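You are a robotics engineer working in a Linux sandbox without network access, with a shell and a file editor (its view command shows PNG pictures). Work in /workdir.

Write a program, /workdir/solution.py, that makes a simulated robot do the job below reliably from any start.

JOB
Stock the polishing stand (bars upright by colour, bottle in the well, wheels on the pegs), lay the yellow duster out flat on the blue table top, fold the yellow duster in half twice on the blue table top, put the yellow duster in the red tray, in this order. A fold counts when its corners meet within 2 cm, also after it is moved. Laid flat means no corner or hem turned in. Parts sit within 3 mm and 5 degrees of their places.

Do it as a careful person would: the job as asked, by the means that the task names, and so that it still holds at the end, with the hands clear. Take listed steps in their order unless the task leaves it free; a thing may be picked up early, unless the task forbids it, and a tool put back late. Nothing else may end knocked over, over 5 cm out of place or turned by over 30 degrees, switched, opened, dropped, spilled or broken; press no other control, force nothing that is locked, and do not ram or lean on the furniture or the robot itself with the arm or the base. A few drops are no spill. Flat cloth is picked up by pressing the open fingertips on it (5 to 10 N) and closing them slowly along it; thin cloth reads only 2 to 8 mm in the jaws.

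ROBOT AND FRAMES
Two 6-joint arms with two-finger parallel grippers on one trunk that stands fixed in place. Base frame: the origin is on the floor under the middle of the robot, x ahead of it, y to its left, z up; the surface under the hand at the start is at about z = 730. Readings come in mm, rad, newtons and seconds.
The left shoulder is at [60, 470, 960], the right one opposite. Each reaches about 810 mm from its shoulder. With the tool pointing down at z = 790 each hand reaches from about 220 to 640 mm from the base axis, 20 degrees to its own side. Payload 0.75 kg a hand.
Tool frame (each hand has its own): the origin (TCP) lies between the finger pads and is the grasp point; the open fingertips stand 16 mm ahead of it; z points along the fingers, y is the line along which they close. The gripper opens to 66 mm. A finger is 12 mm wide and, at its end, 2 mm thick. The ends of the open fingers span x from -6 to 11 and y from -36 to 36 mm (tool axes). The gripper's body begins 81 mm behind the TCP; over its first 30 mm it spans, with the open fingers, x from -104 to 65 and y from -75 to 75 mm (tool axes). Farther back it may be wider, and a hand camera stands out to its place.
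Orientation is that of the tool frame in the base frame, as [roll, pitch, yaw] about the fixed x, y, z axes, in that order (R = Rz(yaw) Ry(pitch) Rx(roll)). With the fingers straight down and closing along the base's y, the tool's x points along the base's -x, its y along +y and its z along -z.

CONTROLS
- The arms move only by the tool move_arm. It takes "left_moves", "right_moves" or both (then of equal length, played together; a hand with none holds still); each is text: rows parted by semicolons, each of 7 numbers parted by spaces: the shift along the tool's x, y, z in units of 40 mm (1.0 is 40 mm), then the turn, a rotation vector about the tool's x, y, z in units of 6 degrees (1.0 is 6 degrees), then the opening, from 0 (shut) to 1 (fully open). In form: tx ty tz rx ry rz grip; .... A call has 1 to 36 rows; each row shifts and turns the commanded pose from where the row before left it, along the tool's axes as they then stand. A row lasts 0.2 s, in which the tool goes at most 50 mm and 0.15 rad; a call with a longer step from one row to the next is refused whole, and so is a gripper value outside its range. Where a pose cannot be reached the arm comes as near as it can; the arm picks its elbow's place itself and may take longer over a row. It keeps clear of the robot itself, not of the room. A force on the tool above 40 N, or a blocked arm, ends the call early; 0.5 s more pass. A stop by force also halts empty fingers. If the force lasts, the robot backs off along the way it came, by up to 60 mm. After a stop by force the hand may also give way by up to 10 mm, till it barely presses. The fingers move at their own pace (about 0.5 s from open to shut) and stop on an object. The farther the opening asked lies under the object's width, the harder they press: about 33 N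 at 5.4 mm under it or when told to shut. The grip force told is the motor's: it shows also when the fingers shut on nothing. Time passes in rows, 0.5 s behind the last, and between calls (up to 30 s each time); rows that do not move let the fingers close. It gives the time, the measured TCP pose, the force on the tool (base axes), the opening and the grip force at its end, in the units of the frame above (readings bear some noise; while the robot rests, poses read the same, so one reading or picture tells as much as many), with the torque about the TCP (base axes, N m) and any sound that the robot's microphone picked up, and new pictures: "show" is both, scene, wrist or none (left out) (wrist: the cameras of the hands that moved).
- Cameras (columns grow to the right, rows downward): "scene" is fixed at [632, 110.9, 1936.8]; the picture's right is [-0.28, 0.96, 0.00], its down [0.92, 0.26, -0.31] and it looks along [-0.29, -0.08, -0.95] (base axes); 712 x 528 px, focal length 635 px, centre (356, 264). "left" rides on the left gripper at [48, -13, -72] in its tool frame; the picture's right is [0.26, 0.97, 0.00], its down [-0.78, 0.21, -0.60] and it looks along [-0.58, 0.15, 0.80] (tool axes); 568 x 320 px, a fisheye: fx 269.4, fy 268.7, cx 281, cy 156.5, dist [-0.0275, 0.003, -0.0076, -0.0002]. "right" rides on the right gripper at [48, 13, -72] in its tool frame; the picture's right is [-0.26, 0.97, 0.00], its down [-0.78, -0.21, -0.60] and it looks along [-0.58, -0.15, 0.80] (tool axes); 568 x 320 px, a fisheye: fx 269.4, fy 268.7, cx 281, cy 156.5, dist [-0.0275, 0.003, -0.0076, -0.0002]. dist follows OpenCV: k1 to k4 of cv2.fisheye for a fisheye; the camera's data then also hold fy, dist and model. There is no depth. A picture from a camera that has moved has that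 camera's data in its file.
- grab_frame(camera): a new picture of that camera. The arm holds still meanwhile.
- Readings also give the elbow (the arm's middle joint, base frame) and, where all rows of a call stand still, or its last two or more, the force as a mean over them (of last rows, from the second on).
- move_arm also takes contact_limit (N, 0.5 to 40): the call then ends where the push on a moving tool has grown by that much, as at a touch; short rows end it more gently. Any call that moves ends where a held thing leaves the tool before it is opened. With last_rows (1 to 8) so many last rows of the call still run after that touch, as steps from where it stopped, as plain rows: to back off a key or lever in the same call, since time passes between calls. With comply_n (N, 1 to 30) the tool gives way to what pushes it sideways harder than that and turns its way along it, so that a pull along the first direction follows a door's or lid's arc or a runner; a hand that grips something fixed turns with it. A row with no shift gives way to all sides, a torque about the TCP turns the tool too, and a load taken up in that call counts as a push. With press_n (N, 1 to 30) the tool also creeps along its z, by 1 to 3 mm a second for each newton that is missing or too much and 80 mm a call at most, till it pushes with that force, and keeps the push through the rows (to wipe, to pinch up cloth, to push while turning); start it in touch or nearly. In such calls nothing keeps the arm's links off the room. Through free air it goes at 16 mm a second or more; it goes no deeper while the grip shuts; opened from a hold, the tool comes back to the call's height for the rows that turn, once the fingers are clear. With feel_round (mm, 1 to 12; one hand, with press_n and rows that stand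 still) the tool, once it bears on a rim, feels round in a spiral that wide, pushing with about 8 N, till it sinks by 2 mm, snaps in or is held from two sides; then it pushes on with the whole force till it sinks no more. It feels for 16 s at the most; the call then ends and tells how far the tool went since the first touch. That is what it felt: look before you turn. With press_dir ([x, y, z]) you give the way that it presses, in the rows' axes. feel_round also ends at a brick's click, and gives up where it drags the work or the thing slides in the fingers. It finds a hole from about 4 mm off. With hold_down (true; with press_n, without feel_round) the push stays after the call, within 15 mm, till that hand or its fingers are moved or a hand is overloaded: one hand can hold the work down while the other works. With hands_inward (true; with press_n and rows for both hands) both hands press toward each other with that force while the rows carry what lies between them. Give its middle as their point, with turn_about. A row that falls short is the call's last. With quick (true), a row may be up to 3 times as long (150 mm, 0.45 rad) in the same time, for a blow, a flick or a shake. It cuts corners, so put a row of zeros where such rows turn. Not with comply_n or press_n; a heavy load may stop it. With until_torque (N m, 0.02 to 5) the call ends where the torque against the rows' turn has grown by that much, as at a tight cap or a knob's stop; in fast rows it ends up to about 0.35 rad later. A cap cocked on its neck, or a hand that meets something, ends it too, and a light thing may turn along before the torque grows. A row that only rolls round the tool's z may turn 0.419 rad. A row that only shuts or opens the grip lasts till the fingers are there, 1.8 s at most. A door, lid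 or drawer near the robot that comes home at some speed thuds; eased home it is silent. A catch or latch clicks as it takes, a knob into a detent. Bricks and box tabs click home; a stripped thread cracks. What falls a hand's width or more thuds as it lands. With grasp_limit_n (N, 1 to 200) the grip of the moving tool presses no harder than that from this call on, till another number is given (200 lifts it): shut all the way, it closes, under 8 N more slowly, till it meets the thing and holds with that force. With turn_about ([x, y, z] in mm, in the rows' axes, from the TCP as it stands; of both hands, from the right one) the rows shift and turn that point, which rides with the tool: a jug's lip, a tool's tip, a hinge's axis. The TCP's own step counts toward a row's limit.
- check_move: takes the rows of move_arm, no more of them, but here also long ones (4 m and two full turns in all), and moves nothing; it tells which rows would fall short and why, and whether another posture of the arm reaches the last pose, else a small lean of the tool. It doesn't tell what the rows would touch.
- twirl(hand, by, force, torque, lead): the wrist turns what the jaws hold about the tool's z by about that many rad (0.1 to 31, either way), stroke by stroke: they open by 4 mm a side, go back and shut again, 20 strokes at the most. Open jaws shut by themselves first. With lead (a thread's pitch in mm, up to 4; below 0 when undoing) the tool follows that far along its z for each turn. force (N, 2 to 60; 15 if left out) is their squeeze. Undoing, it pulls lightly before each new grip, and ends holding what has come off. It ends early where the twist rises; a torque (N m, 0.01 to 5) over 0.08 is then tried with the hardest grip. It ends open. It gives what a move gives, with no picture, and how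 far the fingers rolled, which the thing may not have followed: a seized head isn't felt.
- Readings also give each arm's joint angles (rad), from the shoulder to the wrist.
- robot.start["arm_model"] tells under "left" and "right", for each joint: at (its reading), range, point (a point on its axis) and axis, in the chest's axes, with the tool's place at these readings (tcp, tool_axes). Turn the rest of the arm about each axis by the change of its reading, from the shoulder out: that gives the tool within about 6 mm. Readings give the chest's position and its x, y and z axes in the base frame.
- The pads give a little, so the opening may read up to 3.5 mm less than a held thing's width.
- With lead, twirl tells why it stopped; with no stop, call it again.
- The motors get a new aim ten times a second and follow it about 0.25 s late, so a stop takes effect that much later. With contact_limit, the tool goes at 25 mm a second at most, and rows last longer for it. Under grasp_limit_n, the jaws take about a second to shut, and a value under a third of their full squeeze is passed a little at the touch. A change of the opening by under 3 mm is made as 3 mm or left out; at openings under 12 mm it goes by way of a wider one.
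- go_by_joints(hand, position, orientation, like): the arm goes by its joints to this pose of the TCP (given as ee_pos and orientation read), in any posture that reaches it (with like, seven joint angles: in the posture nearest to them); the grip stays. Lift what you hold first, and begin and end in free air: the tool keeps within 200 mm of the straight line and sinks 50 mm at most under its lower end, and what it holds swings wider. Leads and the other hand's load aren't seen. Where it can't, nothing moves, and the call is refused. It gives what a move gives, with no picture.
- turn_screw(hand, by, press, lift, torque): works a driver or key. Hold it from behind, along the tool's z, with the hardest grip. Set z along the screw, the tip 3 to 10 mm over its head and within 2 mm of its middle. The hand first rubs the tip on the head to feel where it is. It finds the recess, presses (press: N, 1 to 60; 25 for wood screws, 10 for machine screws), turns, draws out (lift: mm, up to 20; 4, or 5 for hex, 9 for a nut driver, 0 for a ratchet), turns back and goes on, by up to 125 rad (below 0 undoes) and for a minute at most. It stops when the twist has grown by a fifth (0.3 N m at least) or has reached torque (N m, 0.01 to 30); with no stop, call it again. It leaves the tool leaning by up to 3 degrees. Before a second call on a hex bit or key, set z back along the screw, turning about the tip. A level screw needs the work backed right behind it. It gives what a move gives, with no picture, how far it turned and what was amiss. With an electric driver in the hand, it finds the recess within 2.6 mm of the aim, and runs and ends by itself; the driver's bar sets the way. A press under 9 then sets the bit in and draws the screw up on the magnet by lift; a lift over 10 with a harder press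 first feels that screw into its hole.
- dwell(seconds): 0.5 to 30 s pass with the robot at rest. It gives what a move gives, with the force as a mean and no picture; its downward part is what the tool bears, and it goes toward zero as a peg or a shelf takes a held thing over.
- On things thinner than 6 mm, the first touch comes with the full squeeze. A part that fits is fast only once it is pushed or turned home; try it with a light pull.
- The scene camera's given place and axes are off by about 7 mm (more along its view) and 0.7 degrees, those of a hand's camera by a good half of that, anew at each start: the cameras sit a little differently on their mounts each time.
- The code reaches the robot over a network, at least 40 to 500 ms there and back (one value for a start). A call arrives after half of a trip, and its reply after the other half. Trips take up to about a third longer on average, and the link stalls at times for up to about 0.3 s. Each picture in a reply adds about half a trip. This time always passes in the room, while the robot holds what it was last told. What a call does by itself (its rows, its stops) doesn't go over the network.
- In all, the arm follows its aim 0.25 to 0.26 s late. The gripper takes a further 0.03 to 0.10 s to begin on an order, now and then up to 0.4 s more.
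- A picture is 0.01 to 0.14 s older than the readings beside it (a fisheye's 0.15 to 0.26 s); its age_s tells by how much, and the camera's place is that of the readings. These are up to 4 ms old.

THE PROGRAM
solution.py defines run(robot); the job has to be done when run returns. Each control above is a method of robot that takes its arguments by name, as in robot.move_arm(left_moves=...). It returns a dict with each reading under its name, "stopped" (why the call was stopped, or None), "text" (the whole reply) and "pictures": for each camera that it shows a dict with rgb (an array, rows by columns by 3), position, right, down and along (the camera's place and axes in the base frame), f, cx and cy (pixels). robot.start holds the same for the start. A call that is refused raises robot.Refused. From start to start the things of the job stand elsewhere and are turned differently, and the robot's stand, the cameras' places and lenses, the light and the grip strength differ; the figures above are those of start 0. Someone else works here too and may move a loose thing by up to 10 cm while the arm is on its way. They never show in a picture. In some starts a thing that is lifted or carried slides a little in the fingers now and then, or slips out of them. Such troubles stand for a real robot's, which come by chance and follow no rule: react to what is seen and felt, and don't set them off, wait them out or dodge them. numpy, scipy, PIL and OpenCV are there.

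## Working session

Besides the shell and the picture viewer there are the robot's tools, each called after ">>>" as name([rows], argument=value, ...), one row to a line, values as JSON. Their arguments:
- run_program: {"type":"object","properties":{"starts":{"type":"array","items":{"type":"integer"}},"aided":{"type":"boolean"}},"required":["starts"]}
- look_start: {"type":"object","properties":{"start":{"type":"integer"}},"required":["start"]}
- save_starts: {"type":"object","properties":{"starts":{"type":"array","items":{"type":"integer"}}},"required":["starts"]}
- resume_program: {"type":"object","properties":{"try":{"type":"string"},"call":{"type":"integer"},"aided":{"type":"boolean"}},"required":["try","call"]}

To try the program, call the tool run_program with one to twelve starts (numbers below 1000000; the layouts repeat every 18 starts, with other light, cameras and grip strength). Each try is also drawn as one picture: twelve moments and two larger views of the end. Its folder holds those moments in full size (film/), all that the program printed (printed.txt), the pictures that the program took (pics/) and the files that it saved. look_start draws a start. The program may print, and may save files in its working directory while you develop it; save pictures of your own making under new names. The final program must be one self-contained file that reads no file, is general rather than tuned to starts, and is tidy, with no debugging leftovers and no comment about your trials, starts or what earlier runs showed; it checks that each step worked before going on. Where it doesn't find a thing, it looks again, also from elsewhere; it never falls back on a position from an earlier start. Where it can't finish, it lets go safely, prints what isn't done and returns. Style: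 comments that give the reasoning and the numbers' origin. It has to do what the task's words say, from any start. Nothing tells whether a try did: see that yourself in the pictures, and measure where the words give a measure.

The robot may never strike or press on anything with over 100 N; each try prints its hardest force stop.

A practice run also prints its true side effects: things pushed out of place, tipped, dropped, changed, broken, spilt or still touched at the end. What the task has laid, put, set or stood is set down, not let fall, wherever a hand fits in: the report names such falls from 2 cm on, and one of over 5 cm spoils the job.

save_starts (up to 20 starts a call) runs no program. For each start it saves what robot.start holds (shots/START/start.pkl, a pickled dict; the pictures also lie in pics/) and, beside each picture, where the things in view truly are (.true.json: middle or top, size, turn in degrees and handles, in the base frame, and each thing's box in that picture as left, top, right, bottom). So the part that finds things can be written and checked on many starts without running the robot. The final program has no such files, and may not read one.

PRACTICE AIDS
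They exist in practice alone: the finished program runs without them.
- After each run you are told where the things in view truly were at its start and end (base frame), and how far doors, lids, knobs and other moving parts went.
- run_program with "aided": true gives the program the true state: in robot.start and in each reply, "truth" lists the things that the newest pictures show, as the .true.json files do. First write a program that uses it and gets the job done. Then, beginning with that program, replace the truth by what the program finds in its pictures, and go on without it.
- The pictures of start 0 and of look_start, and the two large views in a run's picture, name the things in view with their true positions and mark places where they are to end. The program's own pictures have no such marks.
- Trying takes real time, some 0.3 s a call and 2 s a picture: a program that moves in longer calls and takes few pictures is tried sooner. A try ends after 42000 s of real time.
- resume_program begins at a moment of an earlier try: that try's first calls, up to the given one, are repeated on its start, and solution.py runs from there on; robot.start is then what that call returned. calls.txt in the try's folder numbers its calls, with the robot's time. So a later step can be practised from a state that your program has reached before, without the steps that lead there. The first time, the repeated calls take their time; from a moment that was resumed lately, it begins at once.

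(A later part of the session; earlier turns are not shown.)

View /workdir/v/a.png

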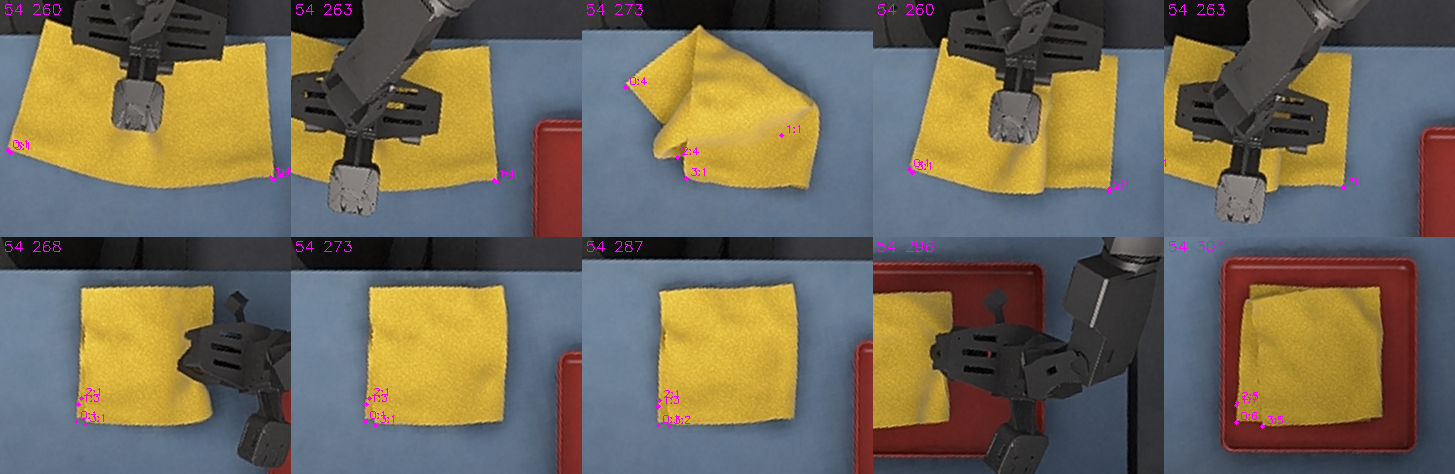

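```bash
cd /workdir; cd sim; ls; cat e3.py; wc -l *.py; cat rig.py cloth.py 2>/dev/null | head -220
```

```text
MUJOCO_LOG.TXT
a.txt
an.py
b.txt
cl.py
cl_mj.py
e0.py
e1.py
e2.py
e3.py
err1.txt
err2.txt
j1.log
j1.py
j2.log
j2.py
j3.log
j3.py
j4.log
j4.py
rig.py
st
sweep.py
from rig import *
exec(open('/workdir/dev/folds.py').read()); FILM=[]
for k in eval(sys.argv[1]):
    print(k); r=Rig(**{**dict(mut=.5,muc=.5),**k}); w=r.w; w.settle=lambda *a:0; r.flat(noise=3,turn=k.get("turn",0),seed=k.get("seed",0)); c=w.duster()
    try:
        f1c(w,c,pitch=35,x=295); c=r.report('f1'); r.view=dict(az=30,el=25,scale=1.5)
        exec(sys.argv[2]); c=r.report('f2'); r.snap(az=45,el=45,scale=2)
    except Lost: print('lost'); r.snap()
    FILM+=r.film
show(FILM,5,0.8,out='/workdir/v/%s.png'%sys.argv[3])
   11 an.py
  115 cl.py
   96 cl_mj.py
    5 e0.py
    7 e1.py
    9 e2.py
   10 e3.py
    3 j1.py
    4 j2.py
    8 j3.py
    8 j4.py
   85 rig.py
   20 sweep.py
  381 total
"""the program's own motions on the model"""
from cl import *
from dry import *
import lib,dry
Z=np.array([0,0,730.])
def cloth_truth(*a): pass
lib.cloth_truth=cloth_truth
def outline(X,tri):
    im=np.zeros((1000,900),np.uint8)
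    for t in tri: cv2.fillConvexPoly(im,np.rint((X[t,:2]+(0,300))*8).astype(np.int32),1,shift=3)
    P=gaussian_filter1d(max(cv2.findContours(im,cv2.RETR_EXTERNAL,cv2.CHAIN_APPROX_NONE)[0],key=len)[:,0]-(0,300.),2.0,axis=0,mode='wrap')
    if cross(P,np.roll(P,-1,0)).sum()<0: P=P[::-1]
    c=Cloth.__new__(Cloth); a=np.r_[0,np.cumsum(norm(P-np.roll(P,-1,0)))]
    c.outline=np.array([np.interp(np.arange(0,a[-1],STEP),a[:-1],x) for x in P.T]).T; c.area=cross(P,np.roll(P,-1,0)).sum()/2
    c.middle=mask_pixels(im).mean(0)-(0,300); c.free=np.ones(len(c.outline),bool); return c
def draw(s,X=None,az=35,el=28,scale=1.5,centre=None,size=(420,300),hands=True):
    X=s.X() if X is None else X; c=(X.min(0)+X.max(0))/2 if centre is None else centre; e=np.array([np.cos(az*DEG)*np.cos(el*DEG),np.sin(az*DEG)*np.cos(el*DEG),np.sin(el*DEG)]); r=unit(np.cross(UP,e)); u=np.cross(e,r)
    pr=lambda P:np.c_[(P-c)@r*scale+size[0]/2,-(P-c)@u*scale+size[1]/2,(P-c)@e]; V=pr(X); im=np.full((size[1],size[0],3),(120,140,170),np.uint8); zb=np.full(im.shape[:2],-1e9); L=unit(np.array([.3,-.4,.85]))
    for t in s.tri:
        A=V[t]; x0,y0=np.floor(A[:,:2].min(0)).astype(int).clip(0); x1,y1=np.minimum(np.ceil(A[:,:2].max(0)).astype(int)+1,size); M=np.c_[A[:,:2],np.ones(3)]
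        if x1<=x0 or y1<=y0 or abs(np.linalg.det(M))<1: continue
        yy,xx=np.mgrid[y0:y1,x0:x1]; b=np.dstack([xx,yy,np.ones_like(xx)])@np.linalg.inv(M); z=b@A[:,2]; m=(b.min(2)>=-1e-6)&(z>zb[y0:y1,x0:x1])
        n=unit(np.cross(X[t[1]]-X[t[0]],X[t[2]]-X[t[0]])); col=np.array((250,215,60) if n@e>0 else (250,150,70))*(0.62+0.38*(n@L)*np.sign(n@e))
        zb[y0:y1,x0:x1][m]=z[m]; im[y0:y1,x0:x1][m]=(col*np.where(b.min(2)[m]<0.025,0.8,1)[:,None]).astype(np.uint8)
    for k,i in enumerate([0,N*(N-1),N*N-1,N-1]): q=tuple(V[i,:2].astype(int).tolist()); cv2.circle(im,q,2,(255,0,255),-1); cv2.putText(im,str(k),(q[0]+3,q[1]),0,.35,(120,0,120),1)
    for n in s.aim if hands else ():
        p,R,w=s.hand(n)
        for side in (1,-1): cv2.polylines(im,[pr(p+np.array([(-9,side*w/2,-24),(-1.4,side*w/2,16),(8.2,side*w/2,16),(14,side*w/2,-24)])@R.T)[:,:2].astype(np.int32)],False,(0,0,0),1)
    return im
class Rig:
    def __init__(r,ck='109_start54/ck236.pkl',**k):
        w=r.w=restore('/workdir/runs/'+ck); s=r.s=Sim(tray=w.tray.p[:2],**k); r.held={}; r.film=[]; r.every=0; r.count=0; r.view={}
        w.play=r.play; w.hold_still=r.still; w.press=r.press; w.fly=r.fly; w.park=r.park; w.duster=lambda h=0: outline(s.X(),s.tri); w.look=lambda *a:None; w.rig=r
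    def flat(r,turn=0,yaw=0.,shift=(0,0),seed=0,noise=0.):
        s=r.s; s.setX(s.x0*1000@rot_z(turn*np.pi/2+yaw).T+(*(r.w.bed+shift),1.3)); s.rest=np.random.default_rng(seed).normal(0,noise*DEG,len(s.rest)); s.th[:]=0; r.park(); s.row({},0.3)
    def crease(r,corner,kind,angle):
        """a set that makes a corner stand up"""
        s=r.s; ij=np.array(np.divmod(s.H[:,:2],N)).transpose(1,2,0); d=np.abs(ij-[(0,0),(N-1,0),(N-1,N-1),(0,N-1)][corner]); k=d.sum(2)
        if corner%2: s.rest[(k==kind).all(1)]=angle*DEG
        else: s.rest[(d.max(2)==kind).all(1)]=0.8*angle*DEG; s.rest[(d[...,0]==d[...,1]).all(1)&(d.max((1,2))<=kind)]=0*angle*DEG
    def snap(r,**k): r.film.append(draw(r.s,**{**r.view,**k}))
    def park(r,*arms):
        for a in arms or r.w.arms: r.s.put(a.name,np.array([0,1000. if a.name=='left' else -1000,500]),DOWN,66); a.width=a.opening=66; r.s.pins.pop(a.name,None); r.held.pop(a.name,None)
    def fly(r,arm,goal,opening=None,**k):
        arm.width=arm.opening=arm.opening if opening is None else opening; r.s.put(arm.name,goal.p-Z,goal.R,arm.width); arm.read_q=arm.solve(goal)-arm.offset
    def press(r,arm,force,way):
        s,n,P=r.s,arm.name,arm.pose; w=s.hand(n)[2]; U=s.under(n,P.p-Z,P.R,w); tipz=[(P.p-Z+P.R@(x,side*(w/2+1),16))[2] for side in (1,-1) for x in (-1.4,8.2)]
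        if n in r.held: U=[(side,o,[h for h in hits if h[0]<z+1]) for (side,o,hits),z in zip(U,tipz)]
        gaps=np.array([z-(1+1.5*len(h) if h else 0) for z,(_,_,h) in zip(tipz,U)]); P=P.raised(-gaps.min()); gaps-=gaps.min()
        items=[(t,b,P.R.T@(o+(0,0,1.2+1.9*i)-P.p+Z)-(0,side*w/2,0),side) for k,(side,o,hits) in enumerate(U) if gaps[k//2*2:k//2*2+2].min()<1.6 for i,(_,t,b) in enumerate(hits) if r.all_layers or i==len(hits)-1]
        for k in (0,2):
            if not U[k][2] and not U[k+1][2]: s.ext[n]=U[k][0]
        s.row({n:(P.p-Z,P.R,s.aim[n][2]*1000)},0.15); s.fix(n,items); s.row({},0.1); arm.read_q=arm.solve(P)-arm.offset; r.held.pop(n,None)
    all_layers=True
    def still(r,openings,rows=1,**o): r.play({a:[a.pose]*rows for a in openings},{a:np.resize(v,rows) for a,v in openings.items()},pressing=True)
    def play(r,paths,openings=None,pressing=False,**o):
        s=r.s; count=max(map(len,paths.values())); s.lag=not pressing and not openings and all(a.name in r.held for a in paths)
        for a in paths:
            if not pressing and a.name not in r.held: s.pins.pop(a.name,None)
        for i in range(count):
            goals={}; shut=[]
            for a,path in paths.items():
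                P=path[min(i,len(path)-1)]; ws=np.atleast_1d((openings or {}).get(a,a.opening)); wd=ws[min(i,len(ws)-1)]; n=a.name
                if wd>0 and n in r.held: r.held.pop(n); s.pins.pop(n,None)
                if wd==0 and a.opening>0: shut.append(a)
                a.opening=wd; a.width=wd if n not in r.held else a.width; goals[n]=(P.p-Z,P.R,8. if a in shut else r.held.get(n,wd)); a.read_q=a.solve(P)-a.offset
            idle=not s.pins and np.abs(s.v).max()<30*s.P['dt'] and all(g[0][2]-25>s.X()[:,2].max() and s.hand(n)[0][2]-25>s.X()[:,2].max() for n,g in goals.items())
            if idle:
                for n,g in goals.items(): s.put(n,*g)
                continue
            s.kick=0
            for a in paths:
                if pressing and i<2 and a.name in s.pins and a.name not in r.held and goals[a.name][2]<s.hand(a.name)[2]:
                    p,R,wd=s.hand(a.name); L=(s.X()-p)@R; s.kick=s.kick+25*((np.abs(L[:,0]-3.4)<26)&(np.abs(L[:,1])<wd/2-10))
            s.row(goals); s.kick=0
            for a in shut:
                k=s.clamp(a.name); a.width=1+1.3*k if k else 0; r.held[a.name]=2.5*k+0.5; s.aim[a.name][2]=r.held[a.name]/1000
            r.count+=1
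            if r.every and r.count%r.every==0: r.snap()
        if s.lag: s.row({},0.5); s.lag=False
    def report(r,tag=''):
        r.park(); r.s.row({},0.4); c=r.w.duster(); m,ahead,size=c.frame(); C=r.s.corners(); local=np.c_[(C[:,:2]-m)@np.array([ahead,left_of(ahead)]).T,C[:,2]]
        g=[(round(norm(C[i]-C[j])),round(norm((C[i]-C[j])[:2]))) for i in range(4) for j in range(i) if norm(C[i]-C[j])<120]
        print('=',tag,np.round(local).astype(int).tolist(),'top',round(r.s.X()[:,2].max()),'GAP',g if len(g)<3 else np.max(g,0),np.round(size),'t %.0f'%(time.time()-T0),flush=True); return c
T0=time.time()
```

```bash
cd /workdir/sim; cat cl.py; cat sweep.py j4.py an.py; (python3 e3.py "[dict(c=c,yld=45,b=.2,mut=.7,muc=.7,turn=t) for c in (15,19) for t in (0,)]" "f2r(w,c,z2=13,hang=138)" b > b.txt &  python3 e3.py "[dict(c=c,yld=45,b=.2,mut=.7,muc=.7,turn=t) for c in (15,19) for t in (0,1)]" "f2r(w,c,lift=90,z1=35,z2=11,hang=128)" a > a.txt; wait); grep -v -E "ruck|free|down" b.txt a.txt | cut -c1-170
```

```text
"""my own rough model of the duster (numpy, guessed parameters) and two floating hands; mm, vertex mass 1"""
import os; os.environ['OMP_NUM_THREADS']=os.environ['OPENBLAS_NUM_THREADS']='1'
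import sys; sys.path.insert(0,'/workdir/dev')
import numpy as np, time, cv2, scipy.sparse as sp
from scipy.spatial.transform import Rotation
N=13; NV=N*N; G=9810.
def cr(u,v): return u[:,[1,2,0]]*v[:,[2,0,1]]-u[:,[2,0,1]]*v[:,[1,2,0]]
def dot(u,v): return np.einsum('ij,ij->i',u,v)
FV=np.array([(x,side*out,16-up) for side in (1,-1) for up in (0,60) for x in (-1.4-0.19*up,8.2+0.15*up) for out in (0,2+0.45*up)]); FS=np.repeat([1,-1],8)
FQ=[(0,1,3,2),(0,2,6,4),(1,3,7,5),(0,1,5,4),(2,3,7,6)]
FT=np.array([t for a,b,c,d in FQ for t in ((a,b,c),(a,c,d))]); FE=np.array([(0,1),(1,3),(3,2),(2,0),(0,4),(1,5),(2,6),(3,7)])
DEF=dict(dt=0.0008,mut=0.4,muc=0.5,muf=1.0,c=22.,yld=45.,tray=(400,425),ks=0.25,kd=0.25,kc=1.,air=0.5,b=0.,thick=2.5)
class Sim:
    def __init__(s,**k):
        P=s.P={**DEF,**k}; h=292/(N-1); g=(np.arange(N)-6)*h; s.x0=np.array([(x,y,0) for x in g for y in g])/1000
        s.tri=np.array([t for i in range(N-1) for j in range(N-1) for a in [i*N+j] for t in ((a,a+N,a+N+1),(a,a+N+1,a+1))]); E={}
        for t in s.tri:
            for i in range(3): E[t[i],t[(i+1)%3]]=t[(i+2)%3]
        s.H=np.array([(a,b,c,E[b,a]) for (a,b),c in E.items() if a<b and (b,a) in E]); s.E=np.array(sorted({tuple(sorted(e)) for e in E})); ne=len(s.E)
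        s.D=sp.csr_matrix((np.tile([-1.,1],ne),s.E.ravel(),np.arange(ne+1)*2),(ne,NV)); s.DT=s.D.T.tocsr(); s.L0=np.linalg.norm(s.D@s.x0,axis=1)*1000; s.L=s.L0.copy()
        s.ke=np.where(s.L0>h*1.1,P['kd'],P['ks'])
        L=np.linalg.norm(s.x0[s.H[:,0]]-s.x0[s.H[:,1]],axis=1)*1000; s.k=P['c']**3*G/h**2*L*L/(h*h)*2*P['dt']**2; s.rest=np.zeros(len(L)); s.th=np.zeros(len(L)); s.idx=(s.H.T[:,:,None]*3+np.arange(3)).ravel()
        tx,ty=P['tray']; rim=np.array([(tx+a*102.5,ty+b*102.5,z) for z in (-5,24) for a,b in ((1,1),(-1,1),(-1,-1),(1,-1))]); o=NV+32
        s.x=np.vstack([s.x0*1000,np.zeros((32,3)),rim]); s.v=np.zeros_like(s.x)      # v: mm per step
        s.AT=np.vstack([s.tri,*[FT+NV+8*i for i in range(4)],[(o+a,o+b,o+c) for i in range(4) for j in [(i+1)%4] for a,b,c in ((i,j,j+4),(i,j+4,i+4))]])
        s.AE=np.vstack([s.E,*[FE+NV+8*i for i in range(4)],[(o+4+i,o+4+(i+1)%4) for i in range(4)]]); V=np.arange(len(s.x))
        s.okVT=~(V[:,None,None]==s.AT).any(2)&((V[:,None]<NV)|(s.AT[:,0]<NV))
        s.okEE=~(s.E[:,None,:,None]==s.AE[None,:,None,:]).any((2,3))&(np.arange(ne)[:,None]<np.arange(len(s.AE)))
        s.aim={}; s.ext={}; s.kick=0; s.pins={}; s.ids=np.zeros(0,int); s.n=s.T=np.zeros((0,3)); s.xb=None; s.count=0; s.TT=np.zeros((NV,2)); s.fb=0
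        for n,y in (('left',1),('right',-1)): s.put(n,np.array([0,1000.*y,500]),np.eye(3),66)
    def X(s): return s.x[:NV].copy()
    def setX(s,X): s.x[:NV]=X; s.v[:]=0; s.xb=None; s.L=np.linalg.norm(s.D@X,axis=1)
    def bend(s):
        a,b,c,d=(s.x[s.H[:,i]] for i in range(4)); e=b-a; ca=c-a; da=d-a; n1=cr(e,ca); n2=cr(da,e); l2=dot(e,e); l=np.sqrt(l2)
        th=np.arctan2(dot(cr(n2,n1),e)/l,dot(n1,n2)); dth=(th-s.th+np.pi)%(2*np.pi)-np.pi; s.th=th=s.th+dth
        y=np.radians(s.P['yld']); s.rest=np.clip(s.rest,np.minimum(th,3.1)-y,np.maximum(th,-3.1)+y)
        T=-s.k*(th-s.rest+s.P['b']*th+dth*1.5+6*(th-th.clip(-3.04,3.04)))
        g1=n1*(T*l/np.maximum(dot(n1,n1),5e4))[:,None]; g2=n2*(T*l/np.maximum(dot(n2,n2),5e4))[:,None]; gb=-(dot(ca,e)/l2)[:,None]*g1-(dot(da,e)/l2)[:,None]*g2
        s.fb=np.bincount(s.idx,np.concatenate([-g1-g2-gb,gb,g1,g2]).ravel(),3*NV).reshape(-1,3)-s.v[:NV]*s.P['air']*s.P['dt']; s.fb[:,2]-=G*s.P['dt']**2*(1-s.kick)
    def broad(s):
        x=s.x.astype(np.float32); s.xb=s.x.copy(); m=7; T=x[s.AT]; lo,hi=T.min(1)-m,T.max(1)+m; ok=s.okVT.copy()
        for k in range(3): ok&=(x[:,None,k]>lo[:,k])&(x[:,None,k]<hi[:,k])
        s.vt=np.nonzero(ok); T=x[s.AE]; lo,hi=T.min(1)-m/2,T.max(1)+m/2; ok=s.okEE.copy(); ne=len(s.E)
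        for k in range(3): ok&=(hi[:ne,None,k]>lo[:,k])&(lo[:ne,None,k]<hi[:,k])
        i,j=np.nonzero(ok); a=x[s.E[i,0]]; u=x[s.E[i,1]]-a; c=x[s.AE[j,0]]; w=x[s.AE[j,1]]-c; r=a-c; A,B,C,D,E=dot(u,u),dot(u,w),dot(w,w),dot(u,r),dot(w,r)
        p=((B*E-C*D)/(A*C-B*B+1)).clip(0,1); q=((B*p+E)/C).clip(0,1); p=((B*q-D)/A).clip(0,1); d=r+p[:,None]*u-q[:,None]*w; k=dot(d,d)<m*m; s.ee=i[k],j[k]
    def narrow(s):
        x=s.x
        if s.xb is None or np.abs(x-s.xb).max()>3.5: s.broad()
        i,j=s.vt; t=s.AT[j]; a=x[t[:,0]]; u=x[t[:,1]]-a; w=x[t[:,2]]-a; r=x[i]-a; A,B,C,D,E=dot(u,u),dot(u,w),dot(w,w),dot(u,r),dot(w,r); det=A*C-B*B+1e-6
        p=(C*D-B*E)/det; q=(A*E-B*D)/det; k=np.flatnonzero((p>-.02)&(q>-.02)&(p+q<1.02)); p,q=p[k],q[k]
        I1=np.c_[i[k],t[k]]; W1=np.c_[np.ones(len(k)),p+q-1,-p,-q]; n1=cr(u[k],w[k]); id1=i[k]*1000+j[k]
        i,j=s.ee; a=x[s.E[i,0]]; u=x[s.E[i,1]]-a; c=x[s.AE[j,0]]; w=x[s.AE[j,1]]-c; r=a-c; A,B,C,D,E=dot(u,u),dot(u,w),dot(w,w),dot(u,r),dot(w,r); det=A*C-B*B+1e-6
        p=(B*E-C*D)/det; q=(A*E-B*D)/det; k=np.flatnonzero((p>0)&(p<1)&(q>0)&(q<1)&(det>0.06*A*C)); p,q=p[k],q[k]
        I=np.vstack([I1,np.c_[s.E[i[k]],s.AE[j[k]]]]); W=np.vstack([W1,np.c_[1-p,p,q-1,-q]]); n=np.vstack([n1,cr(u[k],w[k])]); ids=np.r_[id1,1000000+i[k]*1000+j[k]]
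        n/=np.sqrt(dot(n,n))[:,None]+1e-9; gap=dot(n,np.einsum('ij,ijk->ik',W,x[I])); sign=np.sign(gap); T=np.zeros_like(n)
        if len(s.ids):
            at=np.searchsorted(s.ids,ids).clip(0,len(s.ids)-1); old=s.ids[at]==ids; sign[old]=np.sign(dot(s.n[at[old]],n[old])); T[old]=s.T[at[old]]
        gap*=sign; k=(gap<5)&(gap>-2.5); I,W=I[k],W[k]; s.n=(n*sign[:,None])[k]; s.ids=ids[k]; s.T=T[k]; rigid=(I>=NV).any(1)
        s.W=sp.csr_matrix((W.ravel(),I.ravel(),np.arange(len(I)+1)*4),(len(I),len(x))); s.WT=s.W.T
        s.thick=np.where(rigid,1.0,s.P['thick']); s.mu=np.where((I>=NV+32).any(1),s.P['mut'],np.where(rigid,s.P['muf'],s.P['muc']))
        aW=np.abs(W)*(I<NV); load=np.bincount(I.ravel(),(aW*aW.sum(1)[:,None]).ravel(),len(x)); s.kk=np.minimum(0.2,0.9/(load[I].max(1,initial=0)+1e-6))[:,None]
    def step(s):
        P=s.P; x,v=s.x,s.v; s.count+=1
        if s.xb is None or s.count>=s.next: s.narrow(); s.next=s.count+int(np.clip(1.2/(np.abs(v).max()+1e-6),3,24))
        if s.count%3==0: s.bend()
        e=s.D@x[:NV]; L=np.sqrt(dot(e,e)); dl=L-s.L0; f=s.fb-s.DT@(e*((s.ke*np.maximum(dl,dl*P['kc'])+0.08*(L-s.L))/L)[:,None]); s.L=L
        if len(s.ids):
            u=s.W@v; un=dot(u,s.n); pen=s.thick-dot(s.W@x,s.n); Nf=np.maximum(0,pen-0.5*un)*(pen>0); ut=u-un[:,None]*s.n; T=s.T+ut
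            T*=np.minimum(1,s.mu*Nf/(np.sqrt(dot(T,T))+1e-12))[:,None]; f+=(s.WT@(s.kk*(Nf[:,None]*s.n-1.5*T+0.5*s.T)))[:NV]; s.T=T
        pen=1.25-x[:NV,2]; Nf=np.maximum(0,pen-0.7*v[:NV,2])*(pen>0); T=s.TT+v[:NV,:2]; T*=np.minimum(1,P['mut']*Nf/(np.hypot(T[:,0],T[:,1])+1e-12))[:,None]; f[:,2]+=0.25*Nf; f[:,:2]-=0.15*(1.7*T-0.7*s.TT); s.TT=T
        v[:NV]+=f
        for n,(vs,W,Wi,A) in s.pins.items():
            h=s.sl(n); v[vs]+=(Wi@(0.25*(A@x[h]-W@x[vs])+0.6*(A@v[h]-W@v[vs]))).clip(-1.5,1.5)
        x+=v
    def sl(s,n): o=NV+16*(n=='right'); return slice(o,o+16)
    def fix(s,n,items):
        if not items: s.pins.pop(n,None); return
        vs=np.unique([s.tri[t] for t,*_ in items]); W=np.zeros((len(items),len(vs))); A=np.zeros((len(items),16))
        for i,(t,b,loc,side) in enumerate(items):
            W[i,np.searchsorted(vs,s.tri[t])]=b
            for k,sd in enumerate((1,-1)): A[i,8*k:8*k+8]=np.r_[loc,1]@np.linalg.pinv(np.c_[FV[8*k:8*k+8],np.ones(8)])*(0.5 if side==0 else side==sd)
        s.pins[n]=vs,W,W.T@np.linalg.inv(W@W.T+0.05*np.eye(len(W))),A
    def cast(s,o,u):
        """(distance, triangle, weights) of the layers on a line"""
        T=s.X()[s.tri]; A=np.stack([T[:,1]-T[:,0],T[:,2]-T[:,0],np.tile(-u,(len(T),1))],2); ok=np.abs(np.linalg.det(A))>1; A[~ok]=np.eye(3)
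        r=np.linalg.solve(A,(o-T[:,0])[...,None])[...,0]; hit=ok&(r[:,0]>=0)&(r[:,1]>=0)&(r[:,:2].sum(1)<1)
        return sorted([(r[t,2],t,(1-r[t,0]-r[t,1],r[t,0],r[t,1])) for t in np.flatnonzero(hit)],key=lambda h:h[0])
    def under(s,n,p,R,w):
        out=[]
        for side in (1,-1):
            for x in (-1.4,8.2):
                o=p+R@(x,side*(w/2+1),16); o[2]=0; out.append((side,o,s.cast(o,np.array([0,0,1.]))))
        return out
    def clamp(s,n):
        p,R,w=s.hand(n); items=[]; layers=0; s.ext.pop(n,0)
        for x,z in ((-1.4,14),(8.2,14),(3.4,6),(3.4,-2)):
            hits=[h for h in s.cast(p+R@(x,0,z),R[:,1]) if abs(h[0])<w/2+3]; layers=max(layers,len(hits))
            items+=[(t,b,(x,(i-(len(hits)-1)/2)*2.4,z),0) for i,(_,t,b) in enumerate(hits)]
        s.fix(n,items); return layers
    def hand(s,n): a=s.aim[n]; return a[0]*1000,a[1],a[2]*1000
    def verts(s,p,R,w,n=None): return (FV+np.outer(FS*w/2,(0,1,0))+np.outer(2.5*(FS==s.ext.get(n,0)),(0,0,1)))@R.T+p
    def put(s,n,p,R,w): s.aim[n]=[p/1000,R.copy(),w/1000]; s.x[s.sl(n)]=s.verts(p,R,w); s.v[s.sl(n)]=0; s.xb=None
    def row(s,goals,T=0.2):
        m=max(1,round(T/0.04)); k=int(T/m/s.P['dt']); was={n:s.verts(*s.hand(n),n) for n in s.aim}
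        for n,(p,R,w) in goals.items(): s.aim[n]=[p/1000,R.copy(),w/1000]
        for j in range(m):
            for n in s.aim: s.v[s.sl(n)]=(was[n]+(j+1)/m*(s.verts(*s.hand(n),n)-was[n])-s.x[s.sl(n)])/k*(0.27 if s.lag and n in s.pins else 1)
            s.next=0
            for i in range(k): s.step()
        s.v[NV:]=0
    lag=False
    def save(s): return dict(x=s.X(),rest=s.rest.copy(),th=s.th.copy())
    def load(s,S): s.setX(S['x']); s.rest=S['rest'].copy(); s.th=S['th'].copy(); s.pins={}; s.ids=np.zeros(0,int)
    def corners(s): return s.X()[[0,N*(N-1),N*N-1,N-1]]
"""python3 sweep.py name seconds : random trials of job() from name.py on cached strips; appends to name.log"""
from rig import *
import io,contextlib,pickle,json
exec(open('/workdir/dev/folds.py').read()); name=sys.argv[1]; rng=np.random.default_rng(); U=lambda a,b: round(float(rng.uniform(a,b)),1); pick=lambda *v: v[rng.integers(len(v))]
def peek(*a): pass
def strip(k):
    g=np.random.default_rng(k); mu=round(g.uniform(.4,.8),2); P=dict(c=round(g.uniform(20,32)),yld=round(g.uniform(45,60)),mut=mu,muc=mu,kd=[.25,.08,.03][k%3]); r=Rig(**P); r.w.settle=lambda *a:0; f='/workdir/sim/st/%d.pkl'%k; r.park()
    if not os.path.exists(f):
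        r.flat(noise=4,turn=k%2,seed=k); r.w.fold_across(r.w.duster()); r.report(); pickle.dump(r.s.save(),open(f,'wb'))
    r.s.load(pickle.load(open(f,'rb'))); return r,{**P,'turn':k%2,'k':k}
def gaps(r):
    C=r.s.corners(); D=C[:,None]-C; return round(norm(D).max(),1),round(norm(D[...,:2]).max(),1)
exec(open(name+'.py').read())
if __name__=='__main__':
  while time.time()-T0<float(sys.argv[2]):
    out=io.StringIO(); P={}
    with contextlib.redirect_stdout(out):
        try: r,P=strip(int(rng.integers(12))); job(r,r.w,r.w.duster(),P); r.report(); P['g3'],P['g2']=gaps(r); P['top']=round(r.s.X()[:,2].max()); P['line']=out.getvalue().strip().split('\n')[-1]
        except Lost: P['g3']=P['g2']=99
    print(json.dumps(P),file=open(name+'.log','a'))
def job(r,w,c,P):
    a=dict(pitch=pick(0,25,45),speed=pick(14,25,40,70),sweep=U(30,130),drop=pick(.7,.8,.9),pre=pick(0,0,100)); b=dict(kind=pick(1,2),ang=pick(50,70,90),old=pick(0,0,1)); P.update(a,**b)
    r.flat(noise=4,turn=P['turn'],seed=P['k'])
    for k in (1,3): r.crease(k,b['kind'],b['ang'])
    r.s.row({},0.4); P['z0']=round(r.s.corners()[1,2])
    w.fold_across(w.duster()) if P["old"] else f1c(w,w.duster(),**a)
def gaps(r):
    C=r.s.corners(); D=C[:,None]-C; D=D[norm(D)<150]; return round(norm(D).max(),1),round(norm(D[...,:2]).max(),1)
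import json,sys,numpy as np
R=[json.loads(l) for l in open('/workdir/sim/'+sys.argv[1]+'.log')]
if len(sys.argv)>2: R=[r for r in R if eval(sys.argv[2],{},r)]
key=sys.argv[3] if len(sys.argv)>3 else 'g3'
print(len(R),'median',np.median([r[key] for r in R]),'ok',np.mean([r[key]<20 for r in R]).round(2),'lost',sum(r[key]==99 for r in R))
for k in R[-1]:
    if k in ('g3','g2','line','top','k'): continue
    Q=[r for r in R if k in r]; v=np.array([r[k] for r in Q]); g=np.array([r[key] for r in Q]); u=np.unique(v)
    if len(u)==1: continue
    groups=[(str(x),v==x) for x in u] if len(u)<6 else [('%.3g..%.3g'%(a,b),(v>=a)&(v<=b)) for a,b in zip(np.percentile(v,[0,25,50,75]),np.percentile(v,[25,50,75,100]))]
    print(k.ljust(7),' | '.join('%s: %.0f %d%%'%(n,np.median(g[m]),100*np.mean(g[m]<20)) for n,m in groups))
b.txt:{'c': 15, 'yld': 45, 'b': 0.2, 'mut': 0.7, 'muc': 0.7, 'turn': 0}
b.txt:   pinched both 3.60 3.60
b.txt:= f1 [[73, -146, 1], [73, -146, 4], [73, 146, 4], [73, 146, 1]] top 5 GAP [(2, 1), (3, 1)] [146. 292.] t 9
b.txt:   held 6.20 [341.   80.2 743. ]
b.txt:   hang [[408, 75, 54], [412, 67, 59], [416, 103, 64], [412, 92, 55]]
b.txt:= f2 [[74, -70, 4], [75, -65, 6], [28, -69, 1], [74, -70, 1]] top 34 GAP [48 47] [140. 147.] t 21
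b.txt:{'c': 19, 'yld': 45, 'b': 0.2, 'mut': 0.7, 'muc': 0.7, 'turn': 0}
b.txt:   pinched both 3.60 3.60
b.txt:= f1 [[73, -146, 1], [73, -146, 4], [73, 146, 4], [73, 146, 1]] top 5 GAP [(2, 0), (2, 0)] [146. 292.] t 29
b.txt:   path 0.45 -22.74
b.txt:   path 0.36 -12.87
b.txt:   held 6.20 [283.   19.2 743. ]
b.txt:   hang [[346, -8, 54], [347, -14, 60], [360, 13, 62], [352, 5, 54]]
b.txt:= f2 [[69, -76, 5], [71, -69, 8], [75, -69, 1], [71, -76, 3]] top 19 GAP [10 10] [147. 150.] t 42
a.txt:{'c': 15, 'yld': 45, 'b': 0.2, 'mut': 0.7, 'muc': 0.7, 'turn': 0}
a.txt:   pinched both 3.60 3.60
a.txt:= f1 [[73, -146, 1], [73, -146, 4], [73, 146, 4], [73, 146, 1]] top 5 GAP [(2, 1), (3, 1)] [146. 292.] t 8
a.txt:   held 3.60 [341.   80.2 741. ]
a.txt:   hang [[375, 84, 30], [414, 60, 53], [406, 111, 26], [395, 83, 18]]
a.txt:= f2 [[43, -82, 6], [63, -58, 7], [76, -64, 1], [32, -60, 1]] top 49 GAP [44 44] [148. 150.] t 20
a.txt:{'c': 15, 'yld': 45, 'b': 0.2, 'mut': 0.7, 'muc': 0.7, 'turn': 1}
a.txt:   pinched both 3.60 3.60
a.txt:= f1 [[72, -146, 4], [73, 146, 4], [73, 146, 1], [73, -146, 1]] top 7 GAP [(3, 1), (3, 1)] [146. 292.] t 27
a.txt:   path 0.45 -22.08
a.txt:   path 0.36 -2.87
a.txt:   held 3.60 [281.2  17.5 741. ]
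a.txt:   hang [[349, -32, 35], [351, 0, 26], [347, 0, 21], [348, -15, 22]]
a.txt:= f2 [[78, -69, 4], [41, -28, 1], [48, -74, 1], [77, -68, 1]] top 42 GAP [55 55] [154. 140.] t 42
a.txt:{'c': 19, 'yld': 45, 'b': 0.2, 'mut': 0.7, 'muc': 0.7, 'turn': 0}
a.txt:   pinched both 3.60 3.60
a.txt:= f1 [[73, -146, 1], [73, -146, 4], [73, 146, 4], [73, 146, 1]] top 5 GAP [(2, 0), (2, 0)] [146. 292.] t 53
a.txt:   path 0.45 -22.08
a.txt:   path 0.36 -2.87
a.txt:   held 4.90 [283.   19.2 741. ]
a.txt:   hang [[326, -10, 28], [342, -32, 41], [356, 2, 31], [348, 0, 23]]
a.txt:= f2 [[71, -71, 2], [72, -64, 4], [56, -70, 3], [68, -75, 1]] top 40 GAP [17 17] [144. 149.] t 66
a.txt:{'c': 19, 'yld': 45, 'b': 0.2, 'mut': 0.7, 'muc': 0.7, 'turn': 1}
a.txt:   pinched both 3.60 3.60
a.txt:= f1 [[73, -146, 4], [72, 146, 4], [73, 146, 1], [72, -146, 1]] top 5 GAP [(2, 0), (3, 0)] [146. 292.] t 72
a.txt:   held 6.20 [342.  79. 741.]
a.txt:   hang [[422, 54, 47], [430, 81, 51], [424, 79, 44], [421, 65, 44]]
a.txt:= f2 [[73, -67, 7], [77, -58, 1], [75, -67, 3], [71, -69, 5]] top 45 GAP [13 12] [148. 138.] t 83
```

```bash
cd /workdir/sim; rm -f st/*; python3 - <<'E'
s=open('sweep.py').read()
s=s.replace("P=dict(c=round(g.uniform(20,32)),yld=round(g.uniform(45,60)),mut=mu,muc=mu,kd=[.25,.08,.03][k%3])","P=dict(c=[14,15,16,17,18,20][k//2],yld=round(g.uniform(40,55)),mut=mu,muc=mu,b=.2)")
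s=s.replace("r.w.fold_across(r.w.duster()); r.report()","f1c(r.w,r.w.duster(),pitch=35,x=295); r.report()")
s=s.replace("mu=round(g.uniform(.4,.8),2)","mu=round(g.uniform(.55,.9),2)")
open('sweep.py','w').write(s)
E
cat > j5.py <<'E'
def one(r,w,cloth,lift,z2,part,lean2,early,pitch,speed,extra):
    middle, ahead, size = cloth.frame(); along = left_of(ahead); a = w.left; inset=12
    centre, depth = cloth.chord(middle, ahead, 24)
    C = cloth.chord(centre - (depth / 2 - 25) * ahead, along, 12)[0] - (25 - inset) * ahead + rng.normal(0,2,2)
    h = angle_of(ahead) / DEG; z1=0.4*lift; deep=0.5*lift+10-z2; M = C + (part * depth - inset+0.5*deep*np.tan(lean2*DEG)) * ahead
    w.pinch(a, tips_at(at(C, 0), h * DEG, 0), 46)
    glide(w, a, [(*C, lift, h, 15, 0), (*C, z1, h, 7, 0)], 12)
    w.hold_still({a: [30, 66]}, 2); glide(w, a, [(*M, z1, h, lean2, 0), (*M, z2, h, lean2, 0)], 14, False)
    widths = closing(66, 7); w.hold_still({a: widths}, len(widths)); w.check_hold(a)
    hang=163-deep; way=along; end=M+150*way; lean=lean2
    lay = [(hang + extra, hang + 20), (hang, .82 * hang), (0.72 * hang, 0.68 * hang), (0.45 * hang, 0.52 * hang), (0.2 * hang, 0.29 * hang), (5, 22), (0, 10)]
    glide(w, a, [(*M, 60, h, lean, early*pitch*.7), (*(M-20*way), hang+20, h, lean, early*pitch)]+[(*(end - s * way), z, h, lean, pitch if z>60 else min(pitch,38)) for s, z in lay], speed)
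    unhand(w, a, way)
def job(r,w,c,P):
    a=dict(lift=pick(55,70,90),z2=pick(8,14),part=pick(.35,.5,.5,.65,.85),lean2=pick(0,0,30,50),early=pick(0,1),pitch=pick(10,38,70),speed=pick(18,30,45),extra=pick(30,70)); P.update(a)
    one(r,w,c,**a)
E
cat > j6.py <<'E'
def two(r,w,cloth,lift,z2,twist,tension,pitch,speed,extra,inset2,la,lb,anew):
    middle, ahead, size = cloth.frame(); along = left_of(ahead); a,b = w.left,w.right; inset=12
    centre, depth = cloth.chord(middle, ahead, 24)
    C = cloth.chord(centre - (depth / 2 - 25) * ahead, along, 12)[0] - (25 - inset) * ahead + rng.normal(0,2,2)
    h = angle_of(ahead) / DEG; deep=0.5*lift+10-z2; z1=deep+z2-20; E = C + (depth - inset-inset2) * ahead+ rng.normal(0,2,2)
    w.pinch(a, tips_at(at(C, 0), h * DEG, la*DEG), 46)
    glide(w, a, [(*C, lift, h, la+15, 0), (*C, z1, h, la+5, 0)], 12)
    w.fly(b,tips_at(at(E,90),h*DEG,-lb*DEG,twist*DEG),66); glide(w,b,[(*E,z2,h,-lb,-twist)],20,False); widths = closing(66, 7)
    if anew: w.hold_still({a: [30, 66]}, 2); C=C+8*ahead; z1=z2; glide(w,a,[(*C,z2,h,la,twist)],14,False)
    w.hold_still({x: widths for x in ([a,b] if anew else [b])}, len(widths)); w.check_hold(a,b); r.snap()
    hang=153-deep; lay = [(hang + extra, hang + 20), (hang, .84 * hang), (0.72 * hang, 0.7 * hang), (0.45 * hang, 0.54 * hang), (0.2 * hang, 0.3 * hang), (5, 22), (0, 10)]
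    rows=paced([(0,z2,0),(-10,hang+20,1)]+[(150-s,z,1) for s,z in lay],speed)[1:]; up=z1-z2
    def pose(P,t,z,f,lean,tw,up): p=(1-f)*tw+f*pitch; q=np.clip(1-z/hang,0,1)*1.2*(f>.99); return tips_at(at(P+(t+up*np.sin(q))*along,z+up*np.cos(q)),h*DEG,lean*DEG,-p*DEG)
    w.bear({a:[pose(C,*x,la+5*(1-x[2])*(1-anew),twist*anew,up) for x in rows],b:[pose(E+x[2]*tension*ahead,*x,-lb,-twist,0) for x in rows]}); r.snap()
    w.let_go(a,b)
def job(r,w,c,P):
    a=dict(lift=pick(55,70,90),z2=pick(8,14),twist=pick(0,0,25),tension=pick(0,3,6),pitch=pick(0,20,38),speed=pick(14,25),extra=pick(30,70),inset2=pick(12,22,35),la=pick(0,30),lb=pick(0,25),anew=pick(0,1)); P.update(a)
    two(r,w,c,**a)
E
(python3 sweep.py j5 560 2>err1.txt & sleep 3; python3 sweep.py j6 550 2>err2.txt; wait); tail -3 err1.txt err2.txt; python3 an.py j5; python3 an.py j6
```

```text
52 median 37.3 ok 0.27 lost 0
c       14..15: 48 27% | 15..16: 43 12% | 16..18: 36 18% | 18..20: 23 47%
yld     43..44: 40 26% | 44..47: 40 32% | 47..52: 39 18% | 52..55: 35 25%
mut     0.58..0.64: 43 33% | 0.64..0.74: 29 31% | 0.74..0.835: 63 7% | 0.835..0.88: 32 23%
muc     0.58..0.64: 43 33% | 0.64..0.74: 29 31% | 0.74..0.835: 63 7% | 0.835..0.88: 32 23%
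turn    0: 40 16% | 1: 36 37%
lift    55: 40 26% | 70: 29 30% | 90: 51 23%
z2      8: 32 31% | 14: 40 21%
part    0.35: 40 22% | 0.5: 28 47% | 0.65: 29 0% | 0.85: 52 8%
lean2   0: 27 35% | 30: 61 20% | 50: 39 23%
early   0: 39 21% | 1: 31 33%
pitch   10: 30 35% | 38: 32 33% | 70: 50 17%
speed   18: 46 21% | 30: 32 26% | 45: 29 33%
extra   30: 32 26% | 70: 40 27%
50 median 76.25 ok 0.08 lost 6
c       14..15: 76 6% | 15..17: 99 7% | 17..18: 99 8% | 18..20: 49 13%
yld     43..44: 80 15% | 44..48: 59 13% | 48..53: 102 6% | 53..55: 102 0%
mut     0.58..0.66: 90 7% | 0.66..0.77: 99 0% | 0.77..0.83: 100 6% | 0.83..0.88: 41 20%
muc     0.58..0.66: 90 7% | 0.66..0.77: 99 0% | 0.77..0.83: 100 6% | 0.83..0.88: 41 20%
turn    0: 99 0% | 1: 50 15%
lift    55: 75 10% | 70: 51 6% | 90: 90 6%
z2      8: 63 3% | 14: 83 13%
twist   0: 83 13% | 25: 63 0%
tension 0: 59 9% | 3: 78 5% | 6: 99 8%
pitch   0: 46 5% | 20: 78 11% | 38: 102 6%
speed   14: 64 4% | 25: 78 11%
extra   30: 57 9% | 70: 99 7%
inset2  12: 74 17% | 22: 99 0% | 35: 63 6%
la      0: 85 4% | 30: 63 10%
lb      0: 51 12% | 25: 99 4%
anew    0: 99 11% | 1: 73 6%tail: option used in invalid context -- 3
```

```bash
cd /workdir/sim; cat > e4.py <<'E'
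"""python3 e4.py jN "k list" "call" out"""
import sys; A=sys.argv[:]
from sweep import *
import sweep; FILM=[]
for k in eval(A[2]):
    r,P=strip(k); w=r.w; c=w.duster(); print(P); r.view=dict(az=30,el=25,scale=1.5)
    try: exec(A[3]); r.report('end'); r.snap(az=45,el=45,scale=2)
    except Lost: print('lost'); r.snap()
    FILM+=r.film
show(FILM,int(A[5]) if len(A)>5 else 5,0.75,out='/workdir/v/%s.png'%A[4])
E
python3 e4.py j6 "[6]" "r.every=5; two(r,w,c,70,8,0,3,20,14,70,22,0,0,0)" a
```

```text
{'c': 17, 'yld': 45, 'mut': 0.74, 'muc': 0.74, 'b': 0.2, 'turn': 0, 'k': 6}
   path -0.27 125.35
= end [[-82, -72, 1], [-81, -73, 4], [-9, -79, 1], [-14, -78, 3]] top 43 GAP [73 73] [165. 147.] t 15
```

View /workdir/v/a.png

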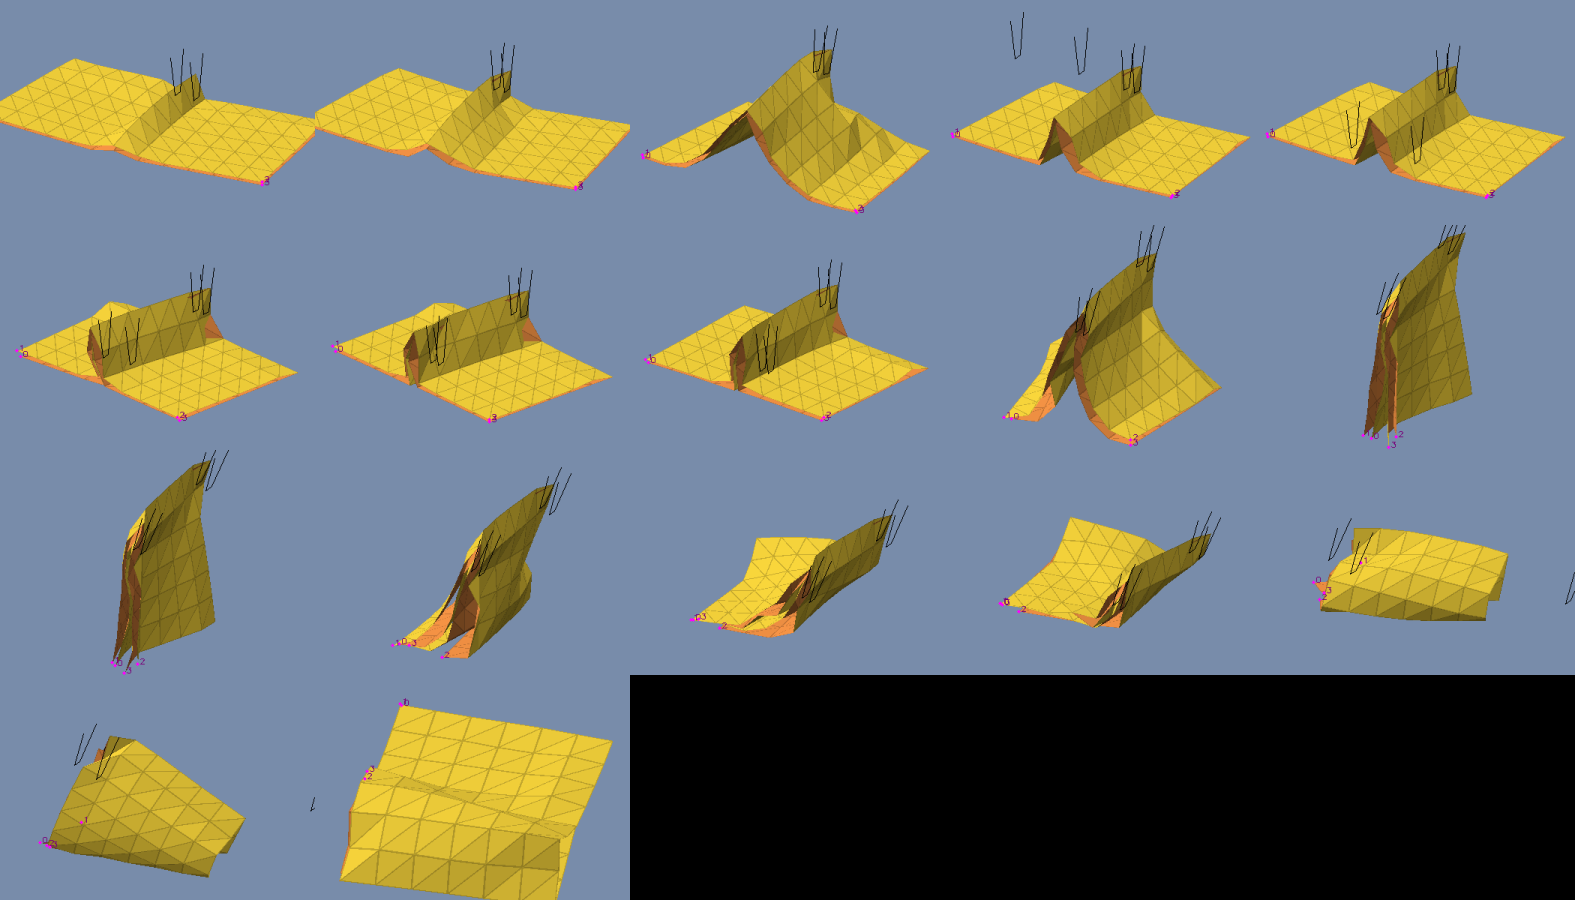

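```bash
cd /workdir/sim; rm j5.log j6.log; cat >> sweep.py <<'E'
E
python3 - <<'E'
s=open('sweep.py').read()
s=s.replace("exec(open(name+'.py').read())","""def slip_off(w,arms,way,far):
    widths=np.array([13.,22.]); w.play({a:[a.pose.moved(a.pose.R[:,1]*-np.sign(a.pose.R[:2,1]@way)*x/2) for x in widths] for a in arms},{a:widths for a in arms})
    w.play({a:through([a.pose,a.pose.moved(np.r_[far*way,4]),a.pose.moved(np.r_[(far+15)*way,50])],14) for a in arms})
def hung(r,a): return tips(a)[2]-730-r.s.X()[:,2].min()+rng.normal(0,3)
exec(open(name+'.py').read())""")
open('sweep.py','w').write(s)
s=open('j5.py').read()
s=s.replace("hang=163-deep; way=along; end=M+150*way; lean=lean2","way=along; end=M+150*way; lean=lean2; glide(w, a, [(*M, 60, h, lean, early*pitch*.7), (*(M-20*way), 180-deep, h, lean, early*pitch)],speed); hang=hung(r,a)")
s=s.replace("[(*M, 60, h, lean, early*pitch*.7), (*(M-20*way), hang+20, h, lean, early*pitch)]+","").replace("unhand(w, a, way)","slip_off(w,[a],way,deep+5)").replace("lift=pick(55,70,90)","lift=pick(45,55,70)").replace("part=pick(.35,.5,.5,.65,.85)","part=pick(.42,.5,.58)")
open('j5.py','w').write(s)
s=open('j6.py').read()
i=s.index("    hang=153-deep"); j=s.index("def job")
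s=s[:i]+'''    up=z1-z2; hang=150-deep
    def pose(P,t,z,f,lean,tw,up): p=(1-f)*tw+f*pitch; q=p*DEG*f; return tips_at(at(P+(t+up*np.sin(q))*along,z+up*np.cos(q)),h*DEG,lean*DEG,-p*DEG)
    def move(st): rows=paced(st,speed)[1:]; w.bear({a:[pose(C,*x,la+5*(1-x[2])*(1-anew),twist*anew,up) for x in rows],b:[pose(E+x[2]*tension*ahead,*x,-lb,-twist,0) for x in rows]}); r.snap()
    move([(0,z2,0),(-10,hang+20,1)]); top=hang+20; hang=hung(r,b)
    lay = [(hang + extra, hang + 20), (hang, .84 * hang), (0.72 * hang, 0.7 * hang), (0.45 * hang, 0.54 * hang), (0.2 * hang, 0.3 * hang), (5, 22), (0, 10)]
    move([(-10,top,1)]+[(150-s,z,1) for s,z in lay]); slip_off(w,[a,b],along,deep+5)
'''+s[j:].replace("lift=pick(55,70,90)","lift=pick(45,55,70)")
open('j6.py','w').write(s)
E
(python3 sweep.py j5 550 2>err1.txt & sleep 3; python3 sweep.py j6 540 2>err2.txt; wait); cat err1.txt err2.txt | tail -3; python3 an.py j5 | grep -v -E "^(muc|yld)"; python3 an.py j6| grep -v -E "^(muc|yld)"
```

```text
55 median 26.2 ok 0.38 lost 1
c       14..15: 38 26% | 15..16: 23 50% | 16..18: 23 46% | 18..20: 22 37%
mut     0.58..0.66: 25 37% | 0.66..0.77: 36 26% | 0.77..0.85: 28 43% | 0.85..0.88: 20 50%
turn    0: 30 25% | 1: 19 51%
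lift    45: 23 35% | 55: 34 26% | 70: 22 50%
z2      8: 28 28% | 14: 23 46%
part    0.42: 24 36% | 0.5: 21 48% | 0.58: 32 26%
lean2   0: 26 40% | 30: 24 36% | 50: 32 33%
early   0: 24 38% | 1: 26 37%
pitch   10: 47 30% | 38: 24 30% | 70: 20 48%
speed   18: 24 42% | 30: 27 40% | 45: 31 28%
extra   30: 37 25% | 70: 18 54%
52 median 74.19999999999999 ok 0.17 lost 6
c       14..15: 69 20% | 15..17: 77 6% | 17..18: 99 15% | 18..20: 62 26%
mut     0.58..0.59: 58 7% | 0.59..0.735: 99 10% | 0.735..0.785: 100 0% | 0.785..0.88: 36 46%
turn    0: 99 7% | 1: 49 26%
lift    45: 88 13% | 55: 80 20% | 70: 55 20%
z2      8: 69 21% | 14: 76 15%
twist   0: 77 17% | 25: 62 18%
tension 0: 78 16% | 3: 59 21% | 6: 77 15%
pitch   0: 34 31% | 20: 61 27% | 38: 99 4%
speed   14: 77 13% | 25: 56 21%
extra   30: 79 14% | 70: 72 20%
inset2  12: 99 23% | 22: 55 21% | 35: 77 6%
la      0: 99 16% | 30: 68 17%
lb      0: 56 24% | 25: 99 8%
anew    0: 74 21% | 1: 72 12%
```

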